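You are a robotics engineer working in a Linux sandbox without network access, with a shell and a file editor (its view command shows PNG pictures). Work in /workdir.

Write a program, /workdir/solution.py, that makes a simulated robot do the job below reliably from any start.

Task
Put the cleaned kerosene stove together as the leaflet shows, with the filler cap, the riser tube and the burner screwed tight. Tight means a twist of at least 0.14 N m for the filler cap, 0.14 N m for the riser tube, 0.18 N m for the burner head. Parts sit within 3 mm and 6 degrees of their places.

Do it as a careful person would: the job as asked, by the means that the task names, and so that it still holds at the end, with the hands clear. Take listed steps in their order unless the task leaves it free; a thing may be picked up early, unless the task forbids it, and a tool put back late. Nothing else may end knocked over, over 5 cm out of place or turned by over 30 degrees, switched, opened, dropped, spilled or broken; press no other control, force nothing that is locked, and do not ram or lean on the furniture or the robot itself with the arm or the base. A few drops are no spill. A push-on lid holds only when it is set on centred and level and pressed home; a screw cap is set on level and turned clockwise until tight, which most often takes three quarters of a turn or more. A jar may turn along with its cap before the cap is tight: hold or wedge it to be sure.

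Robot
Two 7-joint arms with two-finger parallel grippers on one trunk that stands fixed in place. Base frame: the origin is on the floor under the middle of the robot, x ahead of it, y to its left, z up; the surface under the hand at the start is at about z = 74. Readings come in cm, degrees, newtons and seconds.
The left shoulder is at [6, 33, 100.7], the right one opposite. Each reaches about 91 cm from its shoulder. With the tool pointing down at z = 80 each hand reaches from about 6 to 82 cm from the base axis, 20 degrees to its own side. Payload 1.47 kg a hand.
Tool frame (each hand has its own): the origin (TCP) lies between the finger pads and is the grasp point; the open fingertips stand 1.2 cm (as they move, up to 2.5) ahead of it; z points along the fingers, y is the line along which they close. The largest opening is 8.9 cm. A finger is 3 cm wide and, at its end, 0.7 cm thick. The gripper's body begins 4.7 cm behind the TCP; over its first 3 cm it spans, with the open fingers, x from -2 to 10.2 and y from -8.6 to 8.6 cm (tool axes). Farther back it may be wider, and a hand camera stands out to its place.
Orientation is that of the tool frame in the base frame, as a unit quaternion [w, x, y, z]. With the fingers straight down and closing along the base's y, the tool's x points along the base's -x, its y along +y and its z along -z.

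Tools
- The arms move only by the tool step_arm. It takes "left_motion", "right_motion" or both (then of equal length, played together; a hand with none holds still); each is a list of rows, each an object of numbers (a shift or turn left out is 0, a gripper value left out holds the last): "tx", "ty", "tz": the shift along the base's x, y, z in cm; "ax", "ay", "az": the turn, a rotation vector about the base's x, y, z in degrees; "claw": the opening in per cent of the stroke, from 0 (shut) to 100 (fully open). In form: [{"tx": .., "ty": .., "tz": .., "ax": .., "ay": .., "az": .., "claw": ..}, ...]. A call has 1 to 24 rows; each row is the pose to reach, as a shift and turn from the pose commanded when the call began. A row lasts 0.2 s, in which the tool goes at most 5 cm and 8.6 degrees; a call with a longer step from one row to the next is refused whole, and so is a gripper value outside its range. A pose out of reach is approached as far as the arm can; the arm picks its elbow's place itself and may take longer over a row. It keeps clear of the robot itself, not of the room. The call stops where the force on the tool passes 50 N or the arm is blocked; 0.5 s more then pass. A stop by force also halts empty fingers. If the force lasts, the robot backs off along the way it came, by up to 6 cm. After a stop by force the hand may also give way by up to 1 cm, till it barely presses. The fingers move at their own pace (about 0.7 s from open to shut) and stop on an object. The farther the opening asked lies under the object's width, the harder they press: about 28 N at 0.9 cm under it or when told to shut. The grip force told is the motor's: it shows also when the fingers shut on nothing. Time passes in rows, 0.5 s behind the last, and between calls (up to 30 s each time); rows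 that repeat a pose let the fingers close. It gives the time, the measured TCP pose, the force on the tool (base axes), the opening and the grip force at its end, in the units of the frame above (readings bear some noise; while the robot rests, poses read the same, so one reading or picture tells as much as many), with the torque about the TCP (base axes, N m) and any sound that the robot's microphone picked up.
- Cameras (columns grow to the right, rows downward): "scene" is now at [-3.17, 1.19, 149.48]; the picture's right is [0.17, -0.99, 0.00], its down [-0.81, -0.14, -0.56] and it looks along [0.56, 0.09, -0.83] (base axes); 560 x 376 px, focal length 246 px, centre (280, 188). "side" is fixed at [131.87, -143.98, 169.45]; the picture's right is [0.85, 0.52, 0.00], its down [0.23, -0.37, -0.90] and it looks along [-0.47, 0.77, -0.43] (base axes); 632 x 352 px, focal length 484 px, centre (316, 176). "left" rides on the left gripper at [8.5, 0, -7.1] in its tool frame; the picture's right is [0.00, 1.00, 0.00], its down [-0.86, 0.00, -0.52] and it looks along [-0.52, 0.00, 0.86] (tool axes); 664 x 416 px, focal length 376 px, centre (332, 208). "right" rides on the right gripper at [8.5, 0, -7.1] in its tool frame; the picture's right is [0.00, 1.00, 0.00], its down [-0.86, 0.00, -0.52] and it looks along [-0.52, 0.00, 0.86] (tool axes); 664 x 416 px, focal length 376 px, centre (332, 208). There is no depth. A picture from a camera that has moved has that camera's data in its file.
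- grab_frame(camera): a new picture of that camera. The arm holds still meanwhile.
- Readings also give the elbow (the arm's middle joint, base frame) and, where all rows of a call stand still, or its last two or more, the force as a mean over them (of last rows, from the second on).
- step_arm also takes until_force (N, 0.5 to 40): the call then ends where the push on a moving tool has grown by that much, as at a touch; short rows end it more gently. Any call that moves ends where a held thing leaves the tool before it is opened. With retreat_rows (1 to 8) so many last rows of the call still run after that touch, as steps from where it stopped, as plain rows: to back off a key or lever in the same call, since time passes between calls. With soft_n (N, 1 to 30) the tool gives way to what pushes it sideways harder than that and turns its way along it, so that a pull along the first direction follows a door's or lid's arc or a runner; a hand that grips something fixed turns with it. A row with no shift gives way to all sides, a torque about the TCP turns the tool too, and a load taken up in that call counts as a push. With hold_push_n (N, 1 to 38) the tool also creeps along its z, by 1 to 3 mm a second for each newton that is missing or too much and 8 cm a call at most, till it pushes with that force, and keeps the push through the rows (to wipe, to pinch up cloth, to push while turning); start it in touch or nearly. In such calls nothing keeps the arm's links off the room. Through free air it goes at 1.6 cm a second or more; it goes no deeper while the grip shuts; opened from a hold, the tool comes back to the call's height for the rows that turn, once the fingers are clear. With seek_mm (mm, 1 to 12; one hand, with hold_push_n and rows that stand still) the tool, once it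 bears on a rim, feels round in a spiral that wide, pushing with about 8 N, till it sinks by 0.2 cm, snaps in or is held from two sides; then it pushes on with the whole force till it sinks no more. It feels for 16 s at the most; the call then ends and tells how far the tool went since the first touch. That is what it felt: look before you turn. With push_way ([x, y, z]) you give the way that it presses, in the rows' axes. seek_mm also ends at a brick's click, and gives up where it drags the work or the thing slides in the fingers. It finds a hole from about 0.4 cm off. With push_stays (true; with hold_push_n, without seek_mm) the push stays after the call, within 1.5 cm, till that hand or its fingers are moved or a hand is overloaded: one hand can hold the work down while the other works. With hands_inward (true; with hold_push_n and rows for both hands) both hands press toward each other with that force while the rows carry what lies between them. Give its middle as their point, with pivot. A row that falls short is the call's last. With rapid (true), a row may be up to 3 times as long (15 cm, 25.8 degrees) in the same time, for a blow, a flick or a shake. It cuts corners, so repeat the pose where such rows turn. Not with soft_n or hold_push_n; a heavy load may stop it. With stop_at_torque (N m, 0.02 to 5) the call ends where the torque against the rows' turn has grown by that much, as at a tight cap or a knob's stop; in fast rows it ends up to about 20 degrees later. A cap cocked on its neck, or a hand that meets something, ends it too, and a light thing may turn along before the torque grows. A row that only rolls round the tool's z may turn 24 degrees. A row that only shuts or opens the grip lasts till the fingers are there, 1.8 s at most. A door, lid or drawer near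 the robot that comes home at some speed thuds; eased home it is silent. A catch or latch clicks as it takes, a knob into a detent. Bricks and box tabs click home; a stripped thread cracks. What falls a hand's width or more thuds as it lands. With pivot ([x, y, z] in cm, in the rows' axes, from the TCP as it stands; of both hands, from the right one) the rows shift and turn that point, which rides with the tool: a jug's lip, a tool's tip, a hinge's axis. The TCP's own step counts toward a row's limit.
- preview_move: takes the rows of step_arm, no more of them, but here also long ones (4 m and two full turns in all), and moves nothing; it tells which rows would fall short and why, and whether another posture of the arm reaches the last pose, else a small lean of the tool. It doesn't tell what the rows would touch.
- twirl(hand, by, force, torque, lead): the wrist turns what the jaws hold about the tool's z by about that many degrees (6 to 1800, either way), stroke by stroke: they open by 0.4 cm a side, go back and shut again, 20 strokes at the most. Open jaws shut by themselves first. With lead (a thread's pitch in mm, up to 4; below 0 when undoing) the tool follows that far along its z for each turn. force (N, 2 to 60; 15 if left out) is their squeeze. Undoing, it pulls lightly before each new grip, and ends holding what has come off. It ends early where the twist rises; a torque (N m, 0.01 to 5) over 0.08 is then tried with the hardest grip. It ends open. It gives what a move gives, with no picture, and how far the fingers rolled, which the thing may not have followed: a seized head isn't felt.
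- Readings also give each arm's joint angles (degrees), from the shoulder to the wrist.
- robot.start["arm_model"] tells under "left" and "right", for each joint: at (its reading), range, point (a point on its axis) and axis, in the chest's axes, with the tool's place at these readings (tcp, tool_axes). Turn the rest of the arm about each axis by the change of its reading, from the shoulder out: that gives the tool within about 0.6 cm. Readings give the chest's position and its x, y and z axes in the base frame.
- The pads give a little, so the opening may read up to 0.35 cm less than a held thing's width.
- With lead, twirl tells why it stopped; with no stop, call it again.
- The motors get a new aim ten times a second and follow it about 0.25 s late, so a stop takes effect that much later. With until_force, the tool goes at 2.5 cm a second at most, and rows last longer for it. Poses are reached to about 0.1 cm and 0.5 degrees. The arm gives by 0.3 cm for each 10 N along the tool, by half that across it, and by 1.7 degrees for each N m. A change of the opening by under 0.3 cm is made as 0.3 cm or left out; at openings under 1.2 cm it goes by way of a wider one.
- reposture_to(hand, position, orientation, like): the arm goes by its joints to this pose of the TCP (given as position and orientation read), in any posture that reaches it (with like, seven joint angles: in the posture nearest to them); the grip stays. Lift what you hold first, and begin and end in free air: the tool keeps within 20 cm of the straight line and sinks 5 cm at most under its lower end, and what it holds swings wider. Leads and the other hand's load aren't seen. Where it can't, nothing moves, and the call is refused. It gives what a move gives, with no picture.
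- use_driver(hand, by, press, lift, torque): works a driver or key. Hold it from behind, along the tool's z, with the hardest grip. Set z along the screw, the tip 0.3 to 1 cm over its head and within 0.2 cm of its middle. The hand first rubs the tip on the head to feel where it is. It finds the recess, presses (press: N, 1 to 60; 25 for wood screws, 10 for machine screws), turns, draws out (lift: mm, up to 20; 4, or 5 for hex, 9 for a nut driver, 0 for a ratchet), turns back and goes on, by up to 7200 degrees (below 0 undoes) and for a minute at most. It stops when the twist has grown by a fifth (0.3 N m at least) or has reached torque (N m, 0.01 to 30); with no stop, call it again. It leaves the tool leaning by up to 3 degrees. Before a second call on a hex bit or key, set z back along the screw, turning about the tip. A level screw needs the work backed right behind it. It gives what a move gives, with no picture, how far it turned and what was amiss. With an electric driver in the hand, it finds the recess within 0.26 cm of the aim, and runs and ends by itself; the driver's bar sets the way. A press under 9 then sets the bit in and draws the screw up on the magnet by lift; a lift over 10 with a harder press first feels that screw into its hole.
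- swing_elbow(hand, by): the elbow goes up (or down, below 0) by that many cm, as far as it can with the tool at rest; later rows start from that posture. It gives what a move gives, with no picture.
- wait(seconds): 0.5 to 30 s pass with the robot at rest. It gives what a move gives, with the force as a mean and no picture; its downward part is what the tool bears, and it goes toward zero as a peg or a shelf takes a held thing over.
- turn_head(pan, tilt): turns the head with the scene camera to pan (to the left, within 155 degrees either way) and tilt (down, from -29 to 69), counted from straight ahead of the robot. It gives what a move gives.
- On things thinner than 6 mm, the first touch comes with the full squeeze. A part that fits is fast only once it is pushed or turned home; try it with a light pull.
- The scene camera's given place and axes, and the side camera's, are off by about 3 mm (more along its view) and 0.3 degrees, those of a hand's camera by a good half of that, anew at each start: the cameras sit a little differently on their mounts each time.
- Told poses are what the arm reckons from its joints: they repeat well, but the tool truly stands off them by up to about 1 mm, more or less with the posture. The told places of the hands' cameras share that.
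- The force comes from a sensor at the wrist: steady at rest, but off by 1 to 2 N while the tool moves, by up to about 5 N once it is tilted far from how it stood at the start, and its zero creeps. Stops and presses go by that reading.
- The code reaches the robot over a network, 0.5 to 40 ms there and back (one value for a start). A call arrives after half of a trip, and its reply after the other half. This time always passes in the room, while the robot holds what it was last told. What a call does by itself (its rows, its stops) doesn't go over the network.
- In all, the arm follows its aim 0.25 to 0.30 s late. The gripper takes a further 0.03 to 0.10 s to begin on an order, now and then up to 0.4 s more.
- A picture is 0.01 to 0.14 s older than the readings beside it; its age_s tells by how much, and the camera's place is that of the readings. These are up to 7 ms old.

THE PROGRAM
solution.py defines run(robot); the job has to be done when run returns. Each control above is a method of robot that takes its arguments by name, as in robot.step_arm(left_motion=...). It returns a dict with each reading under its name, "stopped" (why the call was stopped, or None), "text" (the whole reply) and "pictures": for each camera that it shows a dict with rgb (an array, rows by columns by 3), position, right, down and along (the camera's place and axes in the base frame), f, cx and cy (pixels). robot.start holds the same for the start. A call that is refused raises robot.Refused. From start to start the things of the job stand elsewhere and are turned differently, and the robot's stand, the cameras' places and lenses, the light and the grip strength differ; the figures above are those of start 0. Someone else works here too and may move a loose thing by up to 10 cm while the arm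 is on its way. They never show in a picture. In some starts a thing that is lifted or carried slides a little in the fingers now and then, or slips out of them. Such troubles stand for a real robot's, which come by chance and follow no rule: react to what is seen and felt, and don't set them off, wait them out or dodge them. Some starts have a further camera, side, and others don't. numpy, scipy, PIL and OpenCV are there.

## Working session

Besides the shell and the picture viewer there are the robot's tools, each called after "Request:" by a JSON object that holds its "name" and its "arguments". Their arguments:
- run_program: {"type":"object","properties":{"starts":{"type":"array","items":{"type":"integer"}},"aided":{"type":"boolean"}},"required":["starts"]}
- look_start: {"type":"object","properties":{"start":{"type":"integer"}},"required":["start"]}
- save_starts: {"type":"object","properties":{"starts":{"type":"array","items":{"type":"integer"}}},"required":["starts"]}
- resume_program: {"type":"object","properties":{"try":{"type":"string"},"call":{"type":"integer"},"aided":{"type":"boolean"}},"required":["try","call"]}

Start 0 reads:
time_s: 0.0
left_position: [44.8, 28.95, 101.32]
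left_orientation: [0.0, 0.0, 1.0, 0.0]
left_force: [0.0, 0.0, 0.0]
left_wrist_torque: [0.0, 0.0, 0.0]
left_finger_gap: 8.89
left_grasp_force: 0.1
left_joint angles: [73.8, -33.6, -55.0, 125.0, -27.7, 77.4, -149.7]
left_elbow: [6.31, 47.41, 126.82]
right_position: [43.69, -15.31, 102.67]
right_orientation: [0.0, 0.0, 1.0, 0.0]
right_force: [0.0, 0.0, 0.0]
right_wrist_torque: [0.0, 0.0, 0.0]
right_finger_gap: 8.89
right_grasp_force: 0.1
right_joint angles: [83.2, -20.1, -50.5, 119.3, -16.0, 74.4, -141.1]
right_elbow: [9.21, -40.41, 129.4]
chest position: [-0.01, 0.0, 100.7]
chest axes: [[1.0, 0.0, 0.0], [0.0, 1.0, 0.0], [0.0, 0.0, 1.0]]
head pan, tilt: [9.7, 55.7]
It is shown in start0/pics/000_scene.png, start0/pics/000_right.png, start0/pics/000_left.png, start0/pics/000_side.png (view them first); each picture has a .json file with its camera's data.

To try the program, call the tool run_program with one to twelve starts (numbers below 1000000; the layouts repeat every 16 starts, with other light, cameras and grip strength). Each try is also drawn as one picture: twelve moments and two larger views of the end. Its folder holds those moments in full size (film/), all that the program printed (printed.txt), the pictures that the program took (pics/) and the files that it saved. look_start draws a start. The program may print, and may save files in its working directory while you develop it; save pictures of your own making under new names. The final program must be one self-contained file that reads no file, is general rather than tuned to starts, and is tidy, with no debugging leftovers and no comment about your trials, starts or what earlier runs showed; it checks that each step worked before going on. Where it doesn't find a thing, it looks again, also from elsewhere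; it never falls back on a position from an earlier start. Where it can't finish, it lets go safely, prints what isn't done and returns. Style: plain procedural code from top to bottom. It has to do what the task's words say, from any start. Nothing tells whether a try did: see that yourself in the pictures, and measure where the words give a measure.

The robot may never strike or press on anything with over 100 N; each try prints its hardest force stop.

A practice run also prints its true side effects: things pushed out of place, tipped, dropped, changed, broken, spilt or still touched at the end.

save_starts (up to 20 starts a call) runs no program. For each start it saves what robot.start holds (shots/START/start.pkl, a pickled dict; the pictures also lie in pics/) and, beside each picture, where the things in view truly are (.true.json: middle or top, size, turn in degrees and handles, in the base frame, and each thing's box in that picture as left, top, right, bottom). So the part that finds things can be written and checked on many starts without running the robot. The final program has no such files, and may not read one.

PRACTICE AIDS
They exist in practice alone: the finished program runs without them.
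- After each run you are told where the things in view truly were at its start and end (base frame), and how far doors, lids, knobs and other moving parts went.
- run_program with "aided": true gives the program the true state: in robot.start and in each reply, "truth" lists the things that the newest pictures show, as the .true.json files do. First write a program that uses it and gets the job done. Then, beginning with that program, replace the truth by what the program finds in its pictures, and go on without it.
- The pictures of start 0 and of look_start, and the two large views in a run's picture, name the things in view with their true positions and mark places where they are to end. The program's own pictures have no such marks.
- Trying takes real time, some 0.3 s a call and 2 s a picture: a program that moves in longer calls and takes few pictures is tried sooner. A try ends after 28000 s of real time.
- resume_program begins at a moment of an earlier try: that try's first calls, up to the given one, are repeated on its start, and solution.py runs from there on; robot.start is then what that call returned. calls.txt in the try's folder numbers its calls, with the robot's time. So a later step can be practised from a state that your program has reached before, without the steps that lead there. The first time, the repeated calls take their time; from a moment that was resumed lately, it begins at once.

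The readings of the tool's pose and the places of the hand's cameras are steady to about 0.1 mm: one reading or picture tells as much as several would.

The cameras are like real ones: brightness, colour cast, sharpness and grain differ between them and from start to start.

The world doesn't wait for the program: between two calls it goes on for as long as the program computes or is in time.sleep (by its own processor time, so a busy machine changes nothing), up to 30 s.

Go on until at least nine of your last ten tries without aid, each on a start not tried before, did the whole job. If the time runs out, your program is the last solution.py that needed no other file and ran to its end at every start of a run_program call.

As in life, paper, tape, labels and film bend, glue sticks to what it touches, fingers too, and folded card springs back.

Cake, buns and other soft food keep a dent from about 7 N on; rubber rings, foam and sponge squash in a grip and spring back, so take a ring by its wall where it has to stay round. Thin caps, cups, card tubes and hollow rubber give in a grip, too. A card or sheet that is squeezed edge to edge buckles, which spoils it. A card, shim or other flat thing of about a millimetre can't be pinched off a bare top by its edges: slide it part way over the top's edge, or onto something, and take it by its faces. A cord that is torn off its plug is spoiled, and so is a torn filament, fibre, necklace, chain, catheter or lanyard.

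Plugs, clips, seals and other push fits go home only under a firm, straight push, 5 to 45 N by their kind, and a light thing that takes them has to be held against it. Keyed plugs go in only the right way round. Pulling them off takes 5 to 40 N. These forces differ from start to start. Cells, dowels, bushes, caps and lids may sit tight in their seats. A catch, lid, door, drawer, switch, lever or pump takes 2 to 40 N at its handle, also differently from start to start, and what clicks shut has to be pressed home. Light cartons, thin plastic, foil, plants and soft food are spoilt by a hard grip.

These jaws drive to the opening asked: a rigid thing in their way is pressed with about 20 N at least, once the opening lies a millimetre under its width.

```bash
cd /workdir; ls -laR . | head -60; nproc; free -g; python3 -c "import numpy, scipy, cv2, PIL; print(numpy.__version__, scipy.__version__, cv2.__version__, PIL.__version__)"; python3 --version
```

```text
.:
total 16
drwxr-xr-x  4 agent agent 4096 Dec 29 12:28 .
drwxr-xr-x 22 root  root  4096 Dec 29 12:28 ..
drwxr-xr-x  2 agent agent 4096 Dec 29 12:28 pics
drwxr-xr-x  3 agent agent 4096 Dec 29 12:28 start0

./pics:
total 8
drwxr-xr-x 2 agent agent 4096 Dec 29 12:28 .
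drwxr-xr-x 4 agent agent 4096 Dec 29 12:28 ..

./start0:
total 12
drwxr-xr-x 3 agent agent 4096 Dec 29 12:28 .
drwxr-xr-x 4 agent agent 4096 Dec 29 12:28 ..
drwxr-xr-x 2 agent agent 4096 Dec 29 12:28 pics

./start0/pics:
total 1372
drwxr-xr-x 2 agent agent   4096 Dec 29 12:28 .
drwxr-xr-x 3 agent agent   4096 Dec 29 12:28 ..
-rw-r--r-- 1 agent agent    195 Jan  1  1970 000_left.json
-rw-r--r-- 1 agent agent 312603 Jan  1  1970 000_left.png
-rw-r--r-- 1 agent agent    193 Jan  1  1970 000_right.json
-rw-r--r-- 1 agent agent 360909 Jan  1  1970 000_right.png
-rw-r--r-- 1 agent agent    195 Jan  1  1970 000_scene.json
-rw-r--r-- 1 agent agent 316616 Jan  1  1970 000_scene.png
-rw-r--r-- 1 agent agent    197 Jan  1  1970 000_side.json
-rw-r--r-- 1 agent agent 377932 Jan  1  1970 000_side.png
2
               total        used        free      shared  buff/cache   available
Mem:               3           0           3           0           0           3
Swap:              0           0           0
2.3.5 1.16.1 4.12.0 12.3.0
Python 3.13.15
```

View /workdir/start0/pics/000_scene.png

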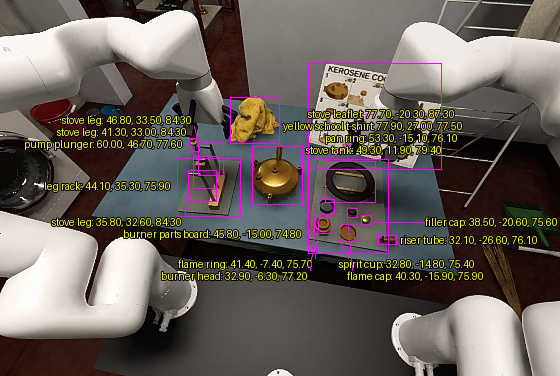

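View /workdir/start0/pics/000_right.png

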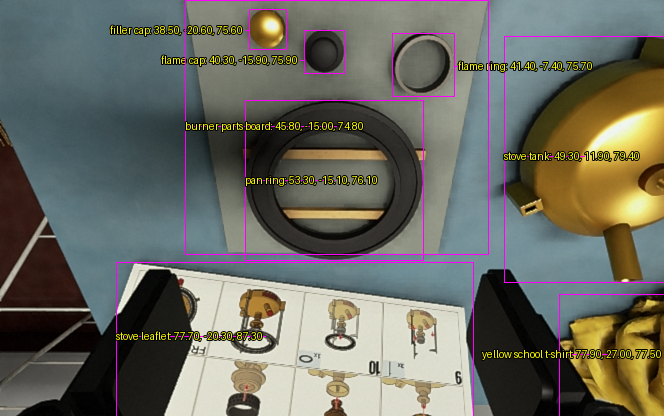

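View /workdir/start0/pics/000_left.png

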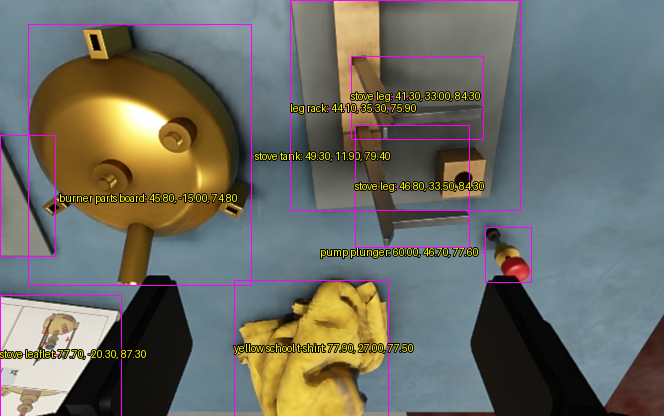

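View /workdir/start0/pics/000_side.png

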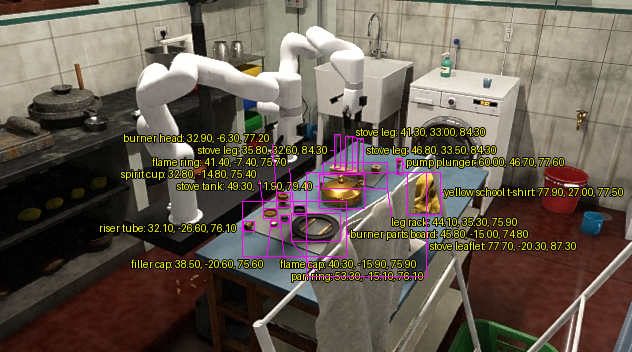

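Request:
{"name": "save_starts", "arguments": {"starts": [0,1,2,3,4,5,6,7,8,9,10,11,12,13,14,15]}}

```text
shots/0: start.pkl, pics/000_scene.true.json, pics/000_right.true.json, pics/000_left.true.json, pics/000_side.true.json
shots/1: start.pkl, pics/000_scene.true.json, pics/000_right.true.json, pics/000_left.true.json
shots/2: start.pkl, pics/000_scene.true.json, pics/000_right.true.json, pics/000_left.true.json, pics/000_side.true.json
shots/3: start.pkl, pics/000_scene.true.json, pics/000_right.true.json, pics/000_left.true.json, pics/000_side.true.json
shots/4: start.pkl, pics/000_scene.true.json, pics/000_right.true.json, pics/000_left.true.json, pics/000_side.true.json
shots/5: start.pkl, pics/000_scene.true.json, pics/000_right.true.json, pics/000_left.true.json, pics/000_side.true.json
shots/6: start.pkl, pics/000_scene.true.json, pics/000_right.true.json, pics/000_left.true.json, pics/000_side.true.json
shots/7: start.pkl, pics/000_scene.true.json, pics/000_right.true.json, pics/000_left.true.json, pics/000_side.true.json
shots/8: start.pkl, pics/000_scene.true.json, pics/000_right.true.json, pics/000_left.true.json, pics/000_side.true.json
shots/9: start.pkl, pics/000_scene.true.json, pics/000_right.true.json, pics/000_left.true.json, pics/000_side.true.json
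shots/10: start.pkl, pics/000_scene.true.json, pics/000_right.true.json, pics/000_left.true.json, pics/000_side.true.json
shots/11: start.pkl, pics/000_scene.true.json, pics/000_right.true.json, pics/000_left.true.json, pics/000_side.true.json
shots/12: start.pkl, pics/000_scene.true.json, pics/000_right.true.json, pics/000_left.true.json, pics/000_side.true.json
shots/13: start.pkl, pics/000_scene.true.json, pics/000_right.true.json, pics/000_left.true.json
shots/14: start.pkl, pics/000_scene.true.json, pics/000_right.true.json, pics/000_left.true.json, pics/000_side.true.json
shots/15: start.pkl, pics/000_scene.true.json, pics/000_right.true.json, pics/000_left.true.json, pics/000_side.true.json
```

```bash
cd /workdir; cat start0/pics/*.json; ls -R shots | head -40
```

```text
{"position": [36.34, 29.04, 108.43], "right": [0.0015, 1.0, -0.0002], "down": [0.8563, -0.0011, 0.5163], "along": [0.5163, -0.0008, -0.8563], "f": 375.6, "cx": 332.0, "cy": 208.0, "age_s": 0.039}{"position": [35.17, -15.29, 109.65], "right": [0.0007, 1.0, 0.0007], "down": [0.8561, -0.001, 0.5168], "along": [0.5168, 0.0002, -0.8561], "f": 375.6, "cx": 332.0, "cy": 208.0, "age_s": 0.041}{"position": [-3.17, 1.19, 149.48], "right": [0.1677, -0.9858, 0.0], "down": [-0.8144, -0.1386, -0.5635], "along": [0.5555, 0.0945, -0.8261], "f": 245.7, "cx": 280.0, "cy": 188.0, "age_s": 0.021}{"position": [131.87, -143.98, 169.45], "right": [0.8529, 0.522, 0.0], "down": [0.2256, -0.3687, -0.9018], "along": [-0.4708, 0.7691, -0.4322], "f": 483.6, "cx": 316.0, "cy": 176.0, "age_s": 0.053}shots:
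0
1
10
11
12
13
14
15
2
3
4
5
6
7
8
9

shots/0:
pics
start.pkl

shots/0/pics:
000_left.json
000_left.png
000_left.true.json
000_right.json
000_right.png
000_right.true.json
000_scene.json
000_scene.png
000_scene.true.json
000_side.json
000_side.png
000_side.true.json

shots/1:
pics
start.pkl
```

```bash
cd /workdir; cat shots/0/pics/000_scene.true.json; echo; python3 -c "
import pickle
d=pickle.load(open('shots/0/start.pkl','rb'))
for k,v in d.items():
    if k=='pictures':
        for c,p in v.items(): print(c,{a:(b.shape if hasattr(b,'shape') and b.ndim>1 else b) for a,b in p.items()})
    else: print(k,repr(v))
"
```

```text
{"time_s": 0.0, "things": [{"name": "stove tank", "centre": [49.3, 11.9, 79.4], "size": [18.2, 20.2, 10.8], "yaw": 89.0, "tilt": 0, "foot_top_z": [74.0, 84.8], "box": [252, 146, 302, 204]}, {"name": "spirit cup", "centre": [32.8, -14.8, 75.4], "size": [5.4, 5.4, 1.2], "yaw": -91.0, "tilt": 0, "foot_top_z": [74.8, 76.0], "box": [339, 224, 357, 241]}, {"name": "flame ring", "centre": [41.4, -7.4, 75.7], "size": [5.0, 5.0, 1.8], "yaw": -91.0, "tilt": 0, "foot_top_z": [74.8, 76.6], "box": [319, 199, 334, 214]}, {"name": "flame cap", "centre": [40.3, -15.9, 75.9], "size": [3.4, 3.4, 2.3], "yaw": -91.0, "tilt": 0, "foot_top_z": [74.8, 77.1], "box": [347, 208, 357, 217]}, {"name": "pump plunger", "centre": [60.0, 46.7, 77.6], "size": [2.4, 2.4, 7.3], "yaw": -107.0, "tilt": 0, "foot_top_z": [74.0, 81.3], "box": [189, 138, 199, 151]}, {"name": "stove leg", "centre": [35.8, 32.6, 84.3], "size": [4.5, 0.5, 19.1], "yaw": -85.0, "tilt": 1, "foot_top_z": [74.7, 93.9], "box": [188, 170, 216, 201]}, {"name": "stove leg", "centre": [41.3, 33.0, 84.3], "size": [4.5, 0.5, 19.1], "yaw": -85.0, "tilt": 1, "foot_top_z": [74.7, 93.9], "box": [193, 156, 219, 188]}, {"name":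 "stove leg", "centre": [46.8, 33.5, 84.3], "size": [4.5, 0.5, 19.1], "yaw": -85.0, "tilt": 1, "foot_top_z": [74.7, 93.9], "box": [198, 143, 223, 175]}, {"name": "pan ring", "centre": [53.3, -15.1, 76.1], "size": [17.8, 17.8, 1.0], "yaw": -91.0, "tilt": 0, "foot_top_z": [75.6, 76.6], "box": [325, 161, 375, 202]}, {"name": "filler cap", "centre": [38.5, -20.6, 75.6], "size": [3.0, 3.0, 1.6], "yaw": -174.0, "tilt": 0, "foot_top_z": [74.8, 76.4], "box": [361, 215, 371, 224]}, {"name": "riser tube", "centre": [32.1, -26.6, 76.1], "size": [2.8, 2.8, 4.7], "yaw": 3.0, "tilt": 90, "foot_top_z": [74.7, 77.6], "box": [378, 235, 396, 244]}, {"name": "burner head", "centre": [32.9, -6.3, 77.2], "size": [5.4, 5.4, 4.9], "yaw": -91.0, "tilt": 0, "foot_top_z": [74.8, 79.7], "box": [314, 217, 331, 233]}, {"name": "leg rack", "centre": [44.1, 35.3, 75.9], "size": [18.0, 24.0, 3.8], "yaw": -85.0, "tilt": 0, "foot_top_z": [74.0, 77.8], "box": [177, 158, 240, 216]}, {"name": "burner parts board", "centre": [45.8, -15.0, 74.8], "size": [25.0, 34.0, 1.6], "yaw": -91.0, "tilt": 0, "foot_top_z": [74.0, 75.6], "box": [308, 159, 388, 253]}, {"name": "stove leaflet", "centre": [77.7, -20.3, 87.3], "size": [42.0, 19.3, 26.5], "yaw": -100.0, "tilt": 0, "foot_top_z": [74.0, 100.5], "box": [308, 63, 441, 169]}, {"name": "yellow school t-shirt", "centre": [77.9, 27.0, 77.5], "corners": [[81.7, 35.5, 75.0], [67.0, 33.8, 74.4], [75.1, 17.0, 74.6], [88.1, 20.7, 74.7]], "top_z": 86.8, "own_corners": [[69.8, 27.5, 74.2], [77.4, 29.3, 74.1], [79.5, 17.2, 74.1], [71.8, 34.3, 74.3]], "lies_open": 0.17, "neck": [87.1, 21.7, 74.2], "box": [230, 97, 279, 143]}]}
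stopped None
text 'time_s: 0.0\nleft_position: [44.8, 28.95, 101.32]\nleft_orientation: [0.0, 0.0, 1.0, 0.0]\nleft_force: [0.0, 0.0, 0.0]\nleft_wrist_torque: [0.0, 0.0, 0.0]\nleft_finger_gap: 8.89\nleft_grasp_force: 0.1\nleft_joint angles: [73.8, -33.6, -55.0, 125.0, -27.7, 77.4, -149.7]\nleft_elbow: [6.31, 47.41, 126.82]\nright_position: [43.69, -15.31, 102.67]\nright_orientation: [0.0, 0.0, 1.0, 0.0]\nright_force: [0.0, 0.0, 0.0]\nright_wrist_torque: [0.0, 0.0, 0.0]\nright_finger_gap: 8.89\nright_grasp_force: 0.1\nright_joint angles: [83.2, -20.1, -50.5, 119.3, -16.0, 74.4, -141.1]\nright_elbow: [9.21, -40.41, 129.4]\nchest position: [-0.01, 0.0, 100.7]\nchest axes: [[1.0, 0.0, 0.0], [0.0, 1.0, 0.0], [0.0, 0.0, 1.0]]\nhead pan, tilt: [9.7, 55.7]'
time_s 0.0
left_position [44.8, 28.95, 101.32]
left_orientation [0.0, 0.0, 1.0, 0.0]
left_force [0.0, 0.0, 0.0]
left_wrist_torque [0.0, 0.0, 0.0]
left_finger_gap 8.89
left_grasp_force 0.1
left_joint angles [73.8, -33.6, -55.0, 125.0, -27.7, 77.4, -149.7]
left_elbow [6.31, 47.41, 126.82]
right_position [43.69, -15.31, 102.67]
right_orientation [0.0, 0.0, 1.0, 0.0]
right_force [0.0, 0.0, 0.0]
right_wrist_torque [0.0, 0.0, 0.0]
right_finger_gap 8.89
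right_grasp_force 0.1
right_joint angles [83.2, -20.1, -50.5, 119.3, -16.0, 74.4, -141.1]
right_elbow [9.21, -40.41, 129.4]
chest position [-0.01, 0.0, 100.7]
chest axes [[1.0, 0.0, 0.0], [0.0, 1.0, 0.0], [0.0, 0.0, 1.0]]
head pan, tilt [9.7, 55.7]
scene {'position': array([ -3.17,   1.19, 149.48]), 'right': array([ 0.1677, -0.9858,  0.    ]), 'down': array([-0.8144, -0.1386, -0.5635]), 'along': array([ 0.5555,  0.0945, -0.8261]), 'f': 245.7, 'cx': 280.0, 'cy': 188.0, 'age_s': 0.021, 'rgb': (376, 560, 3)}
right {'position': array([ 35.17, -15.29, 109.65]), 'right': array([7.e-04, 1.e+00, 7.e-04]), 'down': array([ 0.8561, -0.001 ,  0.5168]), 'along': array([ 5.168e-01,  2.000e-04, -8.561e-01]), 'f': 375.6, 'cx': 332.0, 'cy': 208.0, 'age_s': 0.041, 'rgb': (416, 664, 3)}
left {'position': array([ 36.34,  29.04, 108.43]), 'right': array([ 1.5e-03,  1.0e+00, -2.0e-04]), 'down': array([ 0.8563, -0.0011,  0.5163]), 'along': array([ 5.163e-01, -8.000e-04, -8.563e-01]), 'f': 375.6, 'cx': 332.0, 'cy': 208.0, 'age_s': 0.039, 'rgb': (416, 664, 3)}
side {'position': array([ 131.87, -143.98,  169.45]), 'right': array([0.8529, 0.522 , 0.    ]), 'down': array([ 0.2256, -0.3687, -0.9018]), 'along': array([-0.4708,  0.7691, -0.4322]), 'f': 483.6, 'cx': 316.0, 'cy': 176.0, 'age_s': 0.053, 'rgb': (352, 632, 3)}
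arm_model {'left': {'at': [73.84, -33.6, -55.03, 125.01, -27.65, 77.4, -149.66], 'range': [[-175.0, 175.0], [-116.0, 118.0], [-175.0, 175.0], [-3.0, 181.0], [-175.0, 175.0], [-95.0, 178.0], [-175.0, 175.0]], 'point': [[6.0, 33.0, 0.0], [6.0, 33.0, 0.0], [1.49, 48.58, 24.4], [6.32, 47.37, 26.07], [38.26, 32.81, 25.3], [38.26, 32.81, 25.3], [44.82, 28.96, 15.6]], 'axis': [[0.0, 0.0, -1.0], [0.9605, 0.2783, 0.0], [0.1541, -0.5316, -0.8329], [0.3606, 0.8151, -0.4535], [-0.8419, 0.4937, 0.2179], [0.5057, 0.8627, -0.0007], [0.0002, 0.0007, 1.0]], 'slides': [False, False, False, False, False, False, False], 'tcp': [44.81, 28.95, 0.62], 'tool_axes': [[-1.0, 0.0008, 0.0002], [0.0008, 1.0, -0.0007], [-0.0002, -0.0007, -1.0]]}, 'right': {'at': [83.2, -20.14, -50.47, 119.28, -16.02, 74.44, -141.1], 'range': [[-175.0, 175.0], [-116.0, 118.0], [-175.0, 175.0], [-3.0, 181.0], [-175.0, 175.0], [-95.0, 178.0], [-175.0, 175.0]], 'point': [[6.0, -33.0, 0.0], [6.0, -33.0, 0.0], [4.8, -43.02, 27.51], [9.2, -40.38, 28.66], [37.77, -20.07, 26.65], [37.77, -20.07, 26.65], [43.69, -15.3, 16.96]], 'axis': [[0.0, 0.0, 1.0], [-0.993, 0.1185, 0.0], [-0.0408, -0.3419, 0.9388], [-0.5461, 0.7945, 0.2656], [0.7497, 0.605, -0.2681], [-0.6281, 0.7782, -0.0002], [0.0002, -0.0001, -1.0]], 'slides': [False, False, False, False, False, False, False], 'tcp': [43.69, -15.3, 1.98], 'tool_axes': [[-1.0, -0.0002, -0.0002], [-0.0002, 1.0, -0.0001], [0.0002, -0.0001, -1.0]]}}
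```

```bash
cd /workdir; mkdir -p tmp; python3 -c "
from PIL import Image
for k in range(2):
    W=Image.new('RGB',(560*3,376*3))
    for i in range(8):
        im=Image.open(f'shots/{k*8+i}/pics/000_scene.png'); W.paste(im,((i%3)*560,(i//3)*376))
    W.save(f'tmp/scenes{k}.png')
"
```

```text
(no output)
```

View /workdir/tmp/scenes0.png

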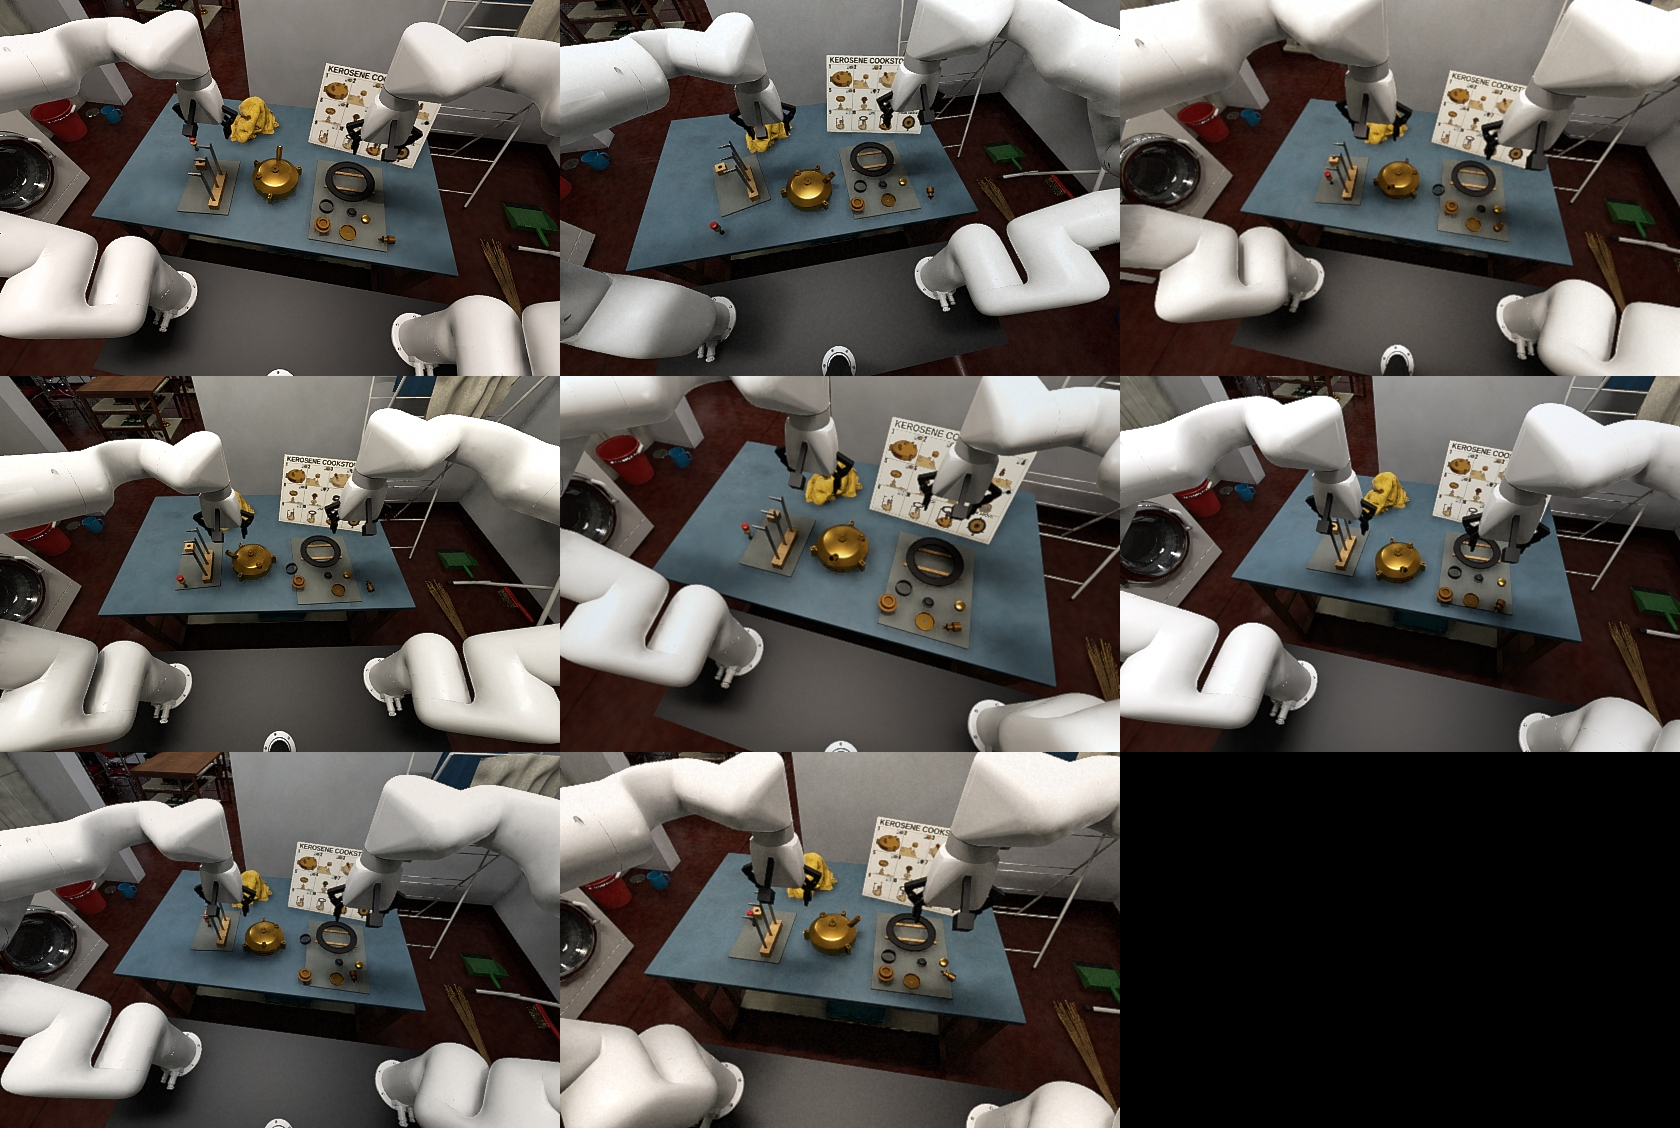

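View /workdir/tmp/scenes1.png

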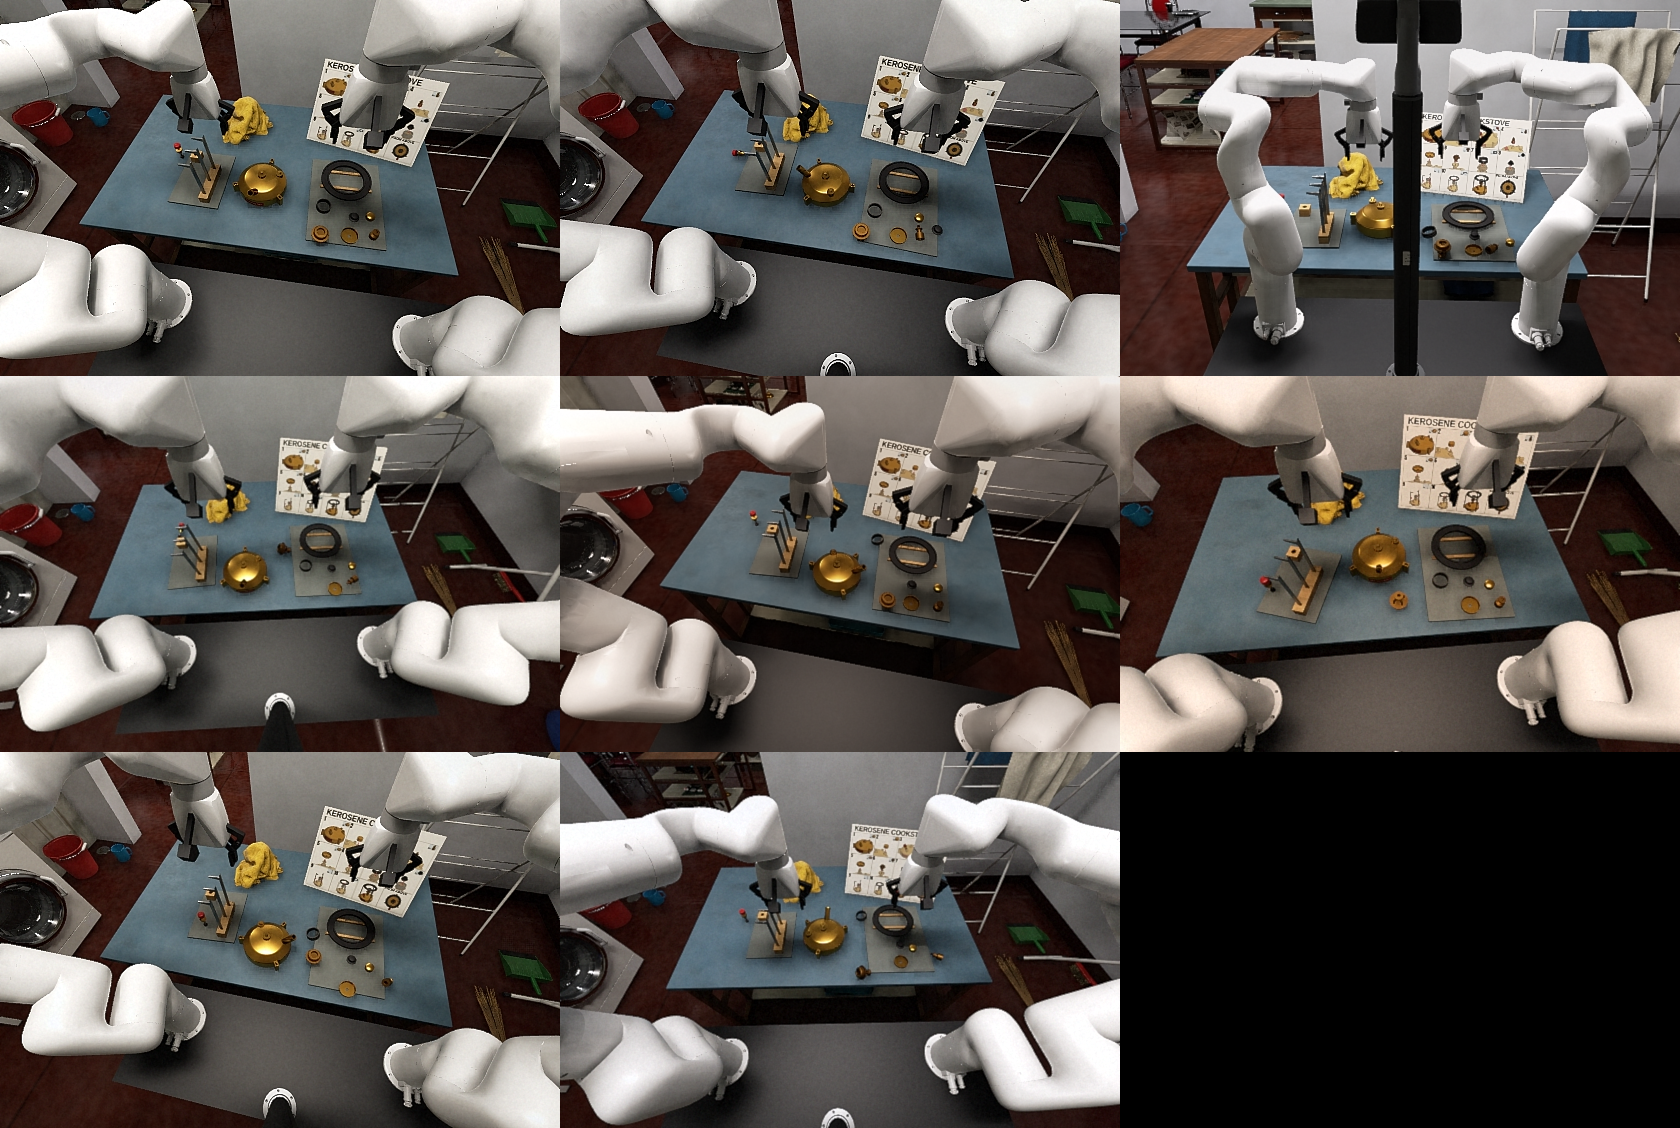

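```bash
cd /workdir; python3 -c "
import json,pickle
for s in range(16):
    th={}
    import glob
    for f in sorted(glob.glob(f'shots/{s}/pics/*.true.json')):
        for t in json.load(open(f))['things']:
            th[(t['name'],tuple(t['centre']))]=t
    d=pickle.load(open(f'shots/{s}/start.pkl','rb'))
    print('==',s,d['left_position'],d['right_position'],d['head pan, tilt'],d['chest position'])
    for k,t in sorted(th.items()):
        print('  ',t['name'],t['centre'],t.get('size'),t.get('yaw'),t.get('tilt'),t.get('foot_top_z'))
" > tmp/all.txt; head -75 tmp/all.txt
```

```text
== 0 [44.8, 28.95, 101.32] [43.69, -15.31, 102.67] [9.7, 55.7] [-0.01, 0.0, 100.7]
   burner head [32.9, -6.3, 77.2] [5.4, 5.4, 4.9] -91.0 0 [74.8, 79.7]
   burner parts board [45.8, -15.0, 74.8] [25.0, 34.0, 1.6] -91.0 0 [74.0, 75.6]
   filler cap [38.5, -20.6, 75.6] [3.0, 3.0, 1.6] -174.0 0 [74.8, 76.4]
   flame cap [40.3, -15.9, 75.9] [3.4, 3.4, 2.3] -91.0 0 [74.8, 77.1]
   flame ring [41.4, -7.4, 75.7] [5.0, 5.0, 1.8] -91.0 0 [74.8, 76.6]
   leg rack [44.1, 35.3, 75.9] [18.0, 24.0, 3.8] -85.0 0 [74.0, 77.8]
   pan ring [53.3, -15.1, 76.1] [17.8, 17.8, 1.0] -91.0 0 [75.6, 76.6]
   pump plunger [60.0, 46.7, 77.6] [2.4, 2.4, 7.3] -107.0 0 [74.0, 81.3]
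   riser tube [32.1, -26.6, 76.1] [2.8, 2.8, 4.7] 3.0 90 [74.7, 77.6]
   spirit cup [32.8, -14.8, 75.4] [5.4, 5.4, 1.2] -91.0 0 [74.8, 76.0]
   stove leaflet [77.7, -20.3, 87.3] [42.0, 19.3, 26.5] -100.0 0 [74.0, 100.5]
   stove leg [35.8, 32.6, 84.3] [4.5, 0.5, 19.1] -85.0 1 [74.7, 93.9]
   stove leg [41.3, 33.0, 84.3] [4.5, 0.5, 19.1] -85.0 1 [74.7, 93.9]
   stove leg [46.8, 33.5, 84.3] [4.5, 0.5, 19.1] -85.0 1 [74.7, 93.9]
   stove tank [49.3, 11.9, 79.4] [18.2, 20.2, 10.8] 89.0 0 [74.0, 84.8]
   yellow school t-shirt [77.9, 27.0, 77.5] None None None None
== 1 [48.67, 9.63, 101.9] [41.97, -27.23, 106.57] [-10.2, 57.9] [-0.01, -0.02, 100.7]
   burner head [33.4, -14.2, 77.2] [5.4, 5.4, 4.9] 45.0 0 [74.8, 79.7]
   burner parts board [46.5, -25.0, 74.8] [25.0, 34.0, 1.6] -90.0 0 [74.0, 75.6]
   filler cap [41.0, -34.0, 75.6] [3.0, 3.0, 1.6] -90.0 0 [74.8, 76.4]
   flame cap [41.0, -26.0, 75.9] [3.4, 3.4, 2.3] -90.0 0 [74.8, 77.1]
   flame ring [42.0, -17.5, 75.7] [5.0, 5.0, 1.8] -90.0 0 [74.8, 76.6]
   leg rack [52.4, 27.9, 75.9] [18.0, 24.0, 3.8] -76.0 0 [74.0, 77.8]
   pan ring [54.0, -25.0, 76.1] [17.8, 17.8, 1.0] -90.0 0 [75.6, 76.6]
   pump plunger [32.7, 32.9, 77.6] [2.4, 2.4, 7.3] -111.0 0 [74.0, 81.3]
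   riser tube [34.2, -42.7, 75.2] [2.8, 2.8, 4.7] 67.0 97 [73.0, 77.5]
   spirit cup [34.4, -26.3, 75.4] [5.4, 5.4, 1.2] -64.0 0 [74.8, 76.0]
   stove leaflet [79.2, -32.1, 87.3] [42.0, 19.3, 26.5] -102.0 0 [74.0, 100.5]
   stove leg [44.6, 23.9, 84.3] [4.5, 0.5, 19.1] -76.0 1 [74.7, 93.9]
   stove leg [50.0, 25.2, 84.3] [4.5, 0.5, 19.1] -76.0 1 [74.7, 93.9]
   stove leg [55.3, 26.5, 84.3] [4.5, 0.5, 19.1] -76.0 1 [74.7, 93.9]
   stove tank [43.2, 1.7, 79.4] [18.2, 20.2, 10.8] 2.0 0 [74.0, 84.8]
   yellow school t-shirt [77.9, 17.0, 77.5] None None None None
== 2 [36.82, 13.33, 111.21] [34.52, -18.55, 111.17] [10.0, 56.6] [-0.02, 0.0, 100.7]
   burner head [37.7, -11.4, 77.2] [5.4, 5.4, 4.9] 28.0 0 [74.8, 79.7]
   burner parts board [46.5, -20.0, 74.8] [25.0, 34.0, 1.6] -90.0 0 [74.0, 75.6]
   filler cap [41.0, -29.0, 75.6] [3.0, 3.0, 1.6] -90.0 0 [74.8, 76.4]
   flame cap [40.3, -22.9, 75.9] [3.4, 3.4, 2.3] 136.0 0 [74.8, 77.1]
   flame ring [46.3, -6.6, 75.5] [5.0, 5.0, 1.8] -74.0 15 [73.8, 77.1]
   leg rack [45.7, 32.6, 75.9] [18.0, 24.0, 3.8] -84.0 0 [74.0, 77.8]
   pan ring [54.0, -20.0, 76.1] [17.8, 17.8, 1.0] -90.0 0 [75.6, 76.6]
   pump plunger [42.2, 36.2, 78.4] [2.4, 2.4, 7.3] 59.0 0 [74.8, 82.1]
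   riser tube [33.5, -28.5, 77.1] [2.8, 2.8, 4.7] -90.0 0 [74.8, 79.5]
   spirit cup [33.5, -20.0, 75.4] [5.4, 5.4, 1.2] -90.0 0 [74.8, 76.0]
   stove leg [37.5, 29.7, 84.3] [4.5, 0.5, 19.1] -84.0 1 [74.7, 93.9]
   stove leg [43.0, 30.3, 84.3] [4.5, 0.5, 19.1] -84.0 1 [74.7, 93.9]
   stove leg [48.4, 30.8, 84.3] [4.5, 0.5, 19.1] -84.0 1 [74.7, 93.9]
   stove tank [47.4, 9.6, 79.4] [18.2, 20.2, 10.8] -101.0 0 [74.0, 84.8]
== 3 [43.97, 14.44, 101.54] [40.91, -21.62, 106.36] [-1.4, 54.5] [-0.0, -0.02, 100.69]
   burner head [39.9, -8.6, 77.2] [5.4, 5.4, 4.9] 164.0 0 [74.8, 79.7]
   burner parts board [49.3, -19.9, 74.8] [25.0, 34.0, 1.6] -88.0 0 [74.0, 75.6]
   filler cap [44.1, -29.1, 75.6] [3.0, 3.0, 1.6] -88.0 0 [74.8, 76.4]
   flame cap [43.9, -21.1, 75.9] [3.4, 3.4, 2.3] -88.0 0 [74.8, 77.1]
   flame ring [48.0, -6.4, 75.5] [5.0, 5.0, 1.8] -100.0 14 [73.9, 77.0]
   leg rack [52.2, 32.6, 75.9] [18.0, 24.0, 3.8] -85.0 0 [74.0, 77.8]
   pan ring [56.8, -19.7, 76.1] [17.8, 17.8, 1.0] -88.0 0 [75.6, 76.6]
   pump plunger [40.8, 36.2, 78.4] [2.4, 2.4, 7.3] 58.0 0 [74.8, 82.1]
   riser tube [39.1, -37.0, 75.4] [2.8, 2.8, 4.7] 95.0 90 [73.5, 77.2]
   spirit cup [37.4, -24.3, 75.4] [5.4, 5.4, 1.2] -162.0 0 [74.8, 76.0]
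   stove leg [43.9, 29.8, 84.3] [4.5, 0.5, 19.1] -85.0 1 [74.7, 93.9]
   stove leg [49.4, 30.3, 84.3] [4.5, 0.5, 19.1] -85.0 1 [74.7, 93.9]
   stove leg [54.9, 30.8, 84.3] [4.5, 0.5, 19.1] -85.0 1 [74.7, 93.9]
   stove tank [51.4, 10.1, 79.4] [18.2, 20.2, 10.8] -176.0 0 [74.0, 84.8]
== 4 [41.43, 20.6, 105.25] [45.27, -9.9, 101.94] [16.1, 58.8] [0.0, -0.01, 100.7]
   burner head [29.0, -2.4, 77.2] [5.4, 5.4, 4.9] -15.0 0 [74.8, 79.7]
   burner parts board [40.5, -13.8, 74.8] [25.0, 34.0, 1.6] -91.0 0 [74.0, 75.6]
   filler cap [34.8, -22.7, 75.6] [3.0, 3.0, 1.6] -91.0 0 [74.8, 76.4]
   flame cap [33.4, -13.8, 75.9] [3.4, 3.4, 2.3] -84.0 0 [74.8, 77.1]
   flame ring [36.1, -6.3, 75.7] [5.0, 5.0, 1.8] -91.0 0 [74.8, 76.6]
   leg rack [42.9, 36.8, 75.9] [18.0, 24.0, 3.8] -90.0 0 [74.0, 77.8]
   pan ring [48.0, -14.0, 76.1] [17.8, 17.8, 1.0] -91.0 0 [75.6, 76.6]
   pump plunger [41.3, 46.7, 77.6] [2.4, 2.4, 7.3] 177.0 0 [74.0, 81.3]
   riser tube [27.6, -20.6, 76.1] [2.8, 2.8, 4.7] -174.0 93 [74.2, 77.9]
   spirit cup [27.5, -13.6, 75.4] [5.4, 5.4, 1.2] -91.0 0 [74.8, 76.0]Traceback (most recent call last):
  File "<string>", line 10, in <module>
    print('==',s,d['left_position'],d['right_position'],d['head pan, tilt'],d['chest position'])
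                                                        ~^^^^^^^^^^^^^^^^^^
KeyError: 'head pan, tilt'
```

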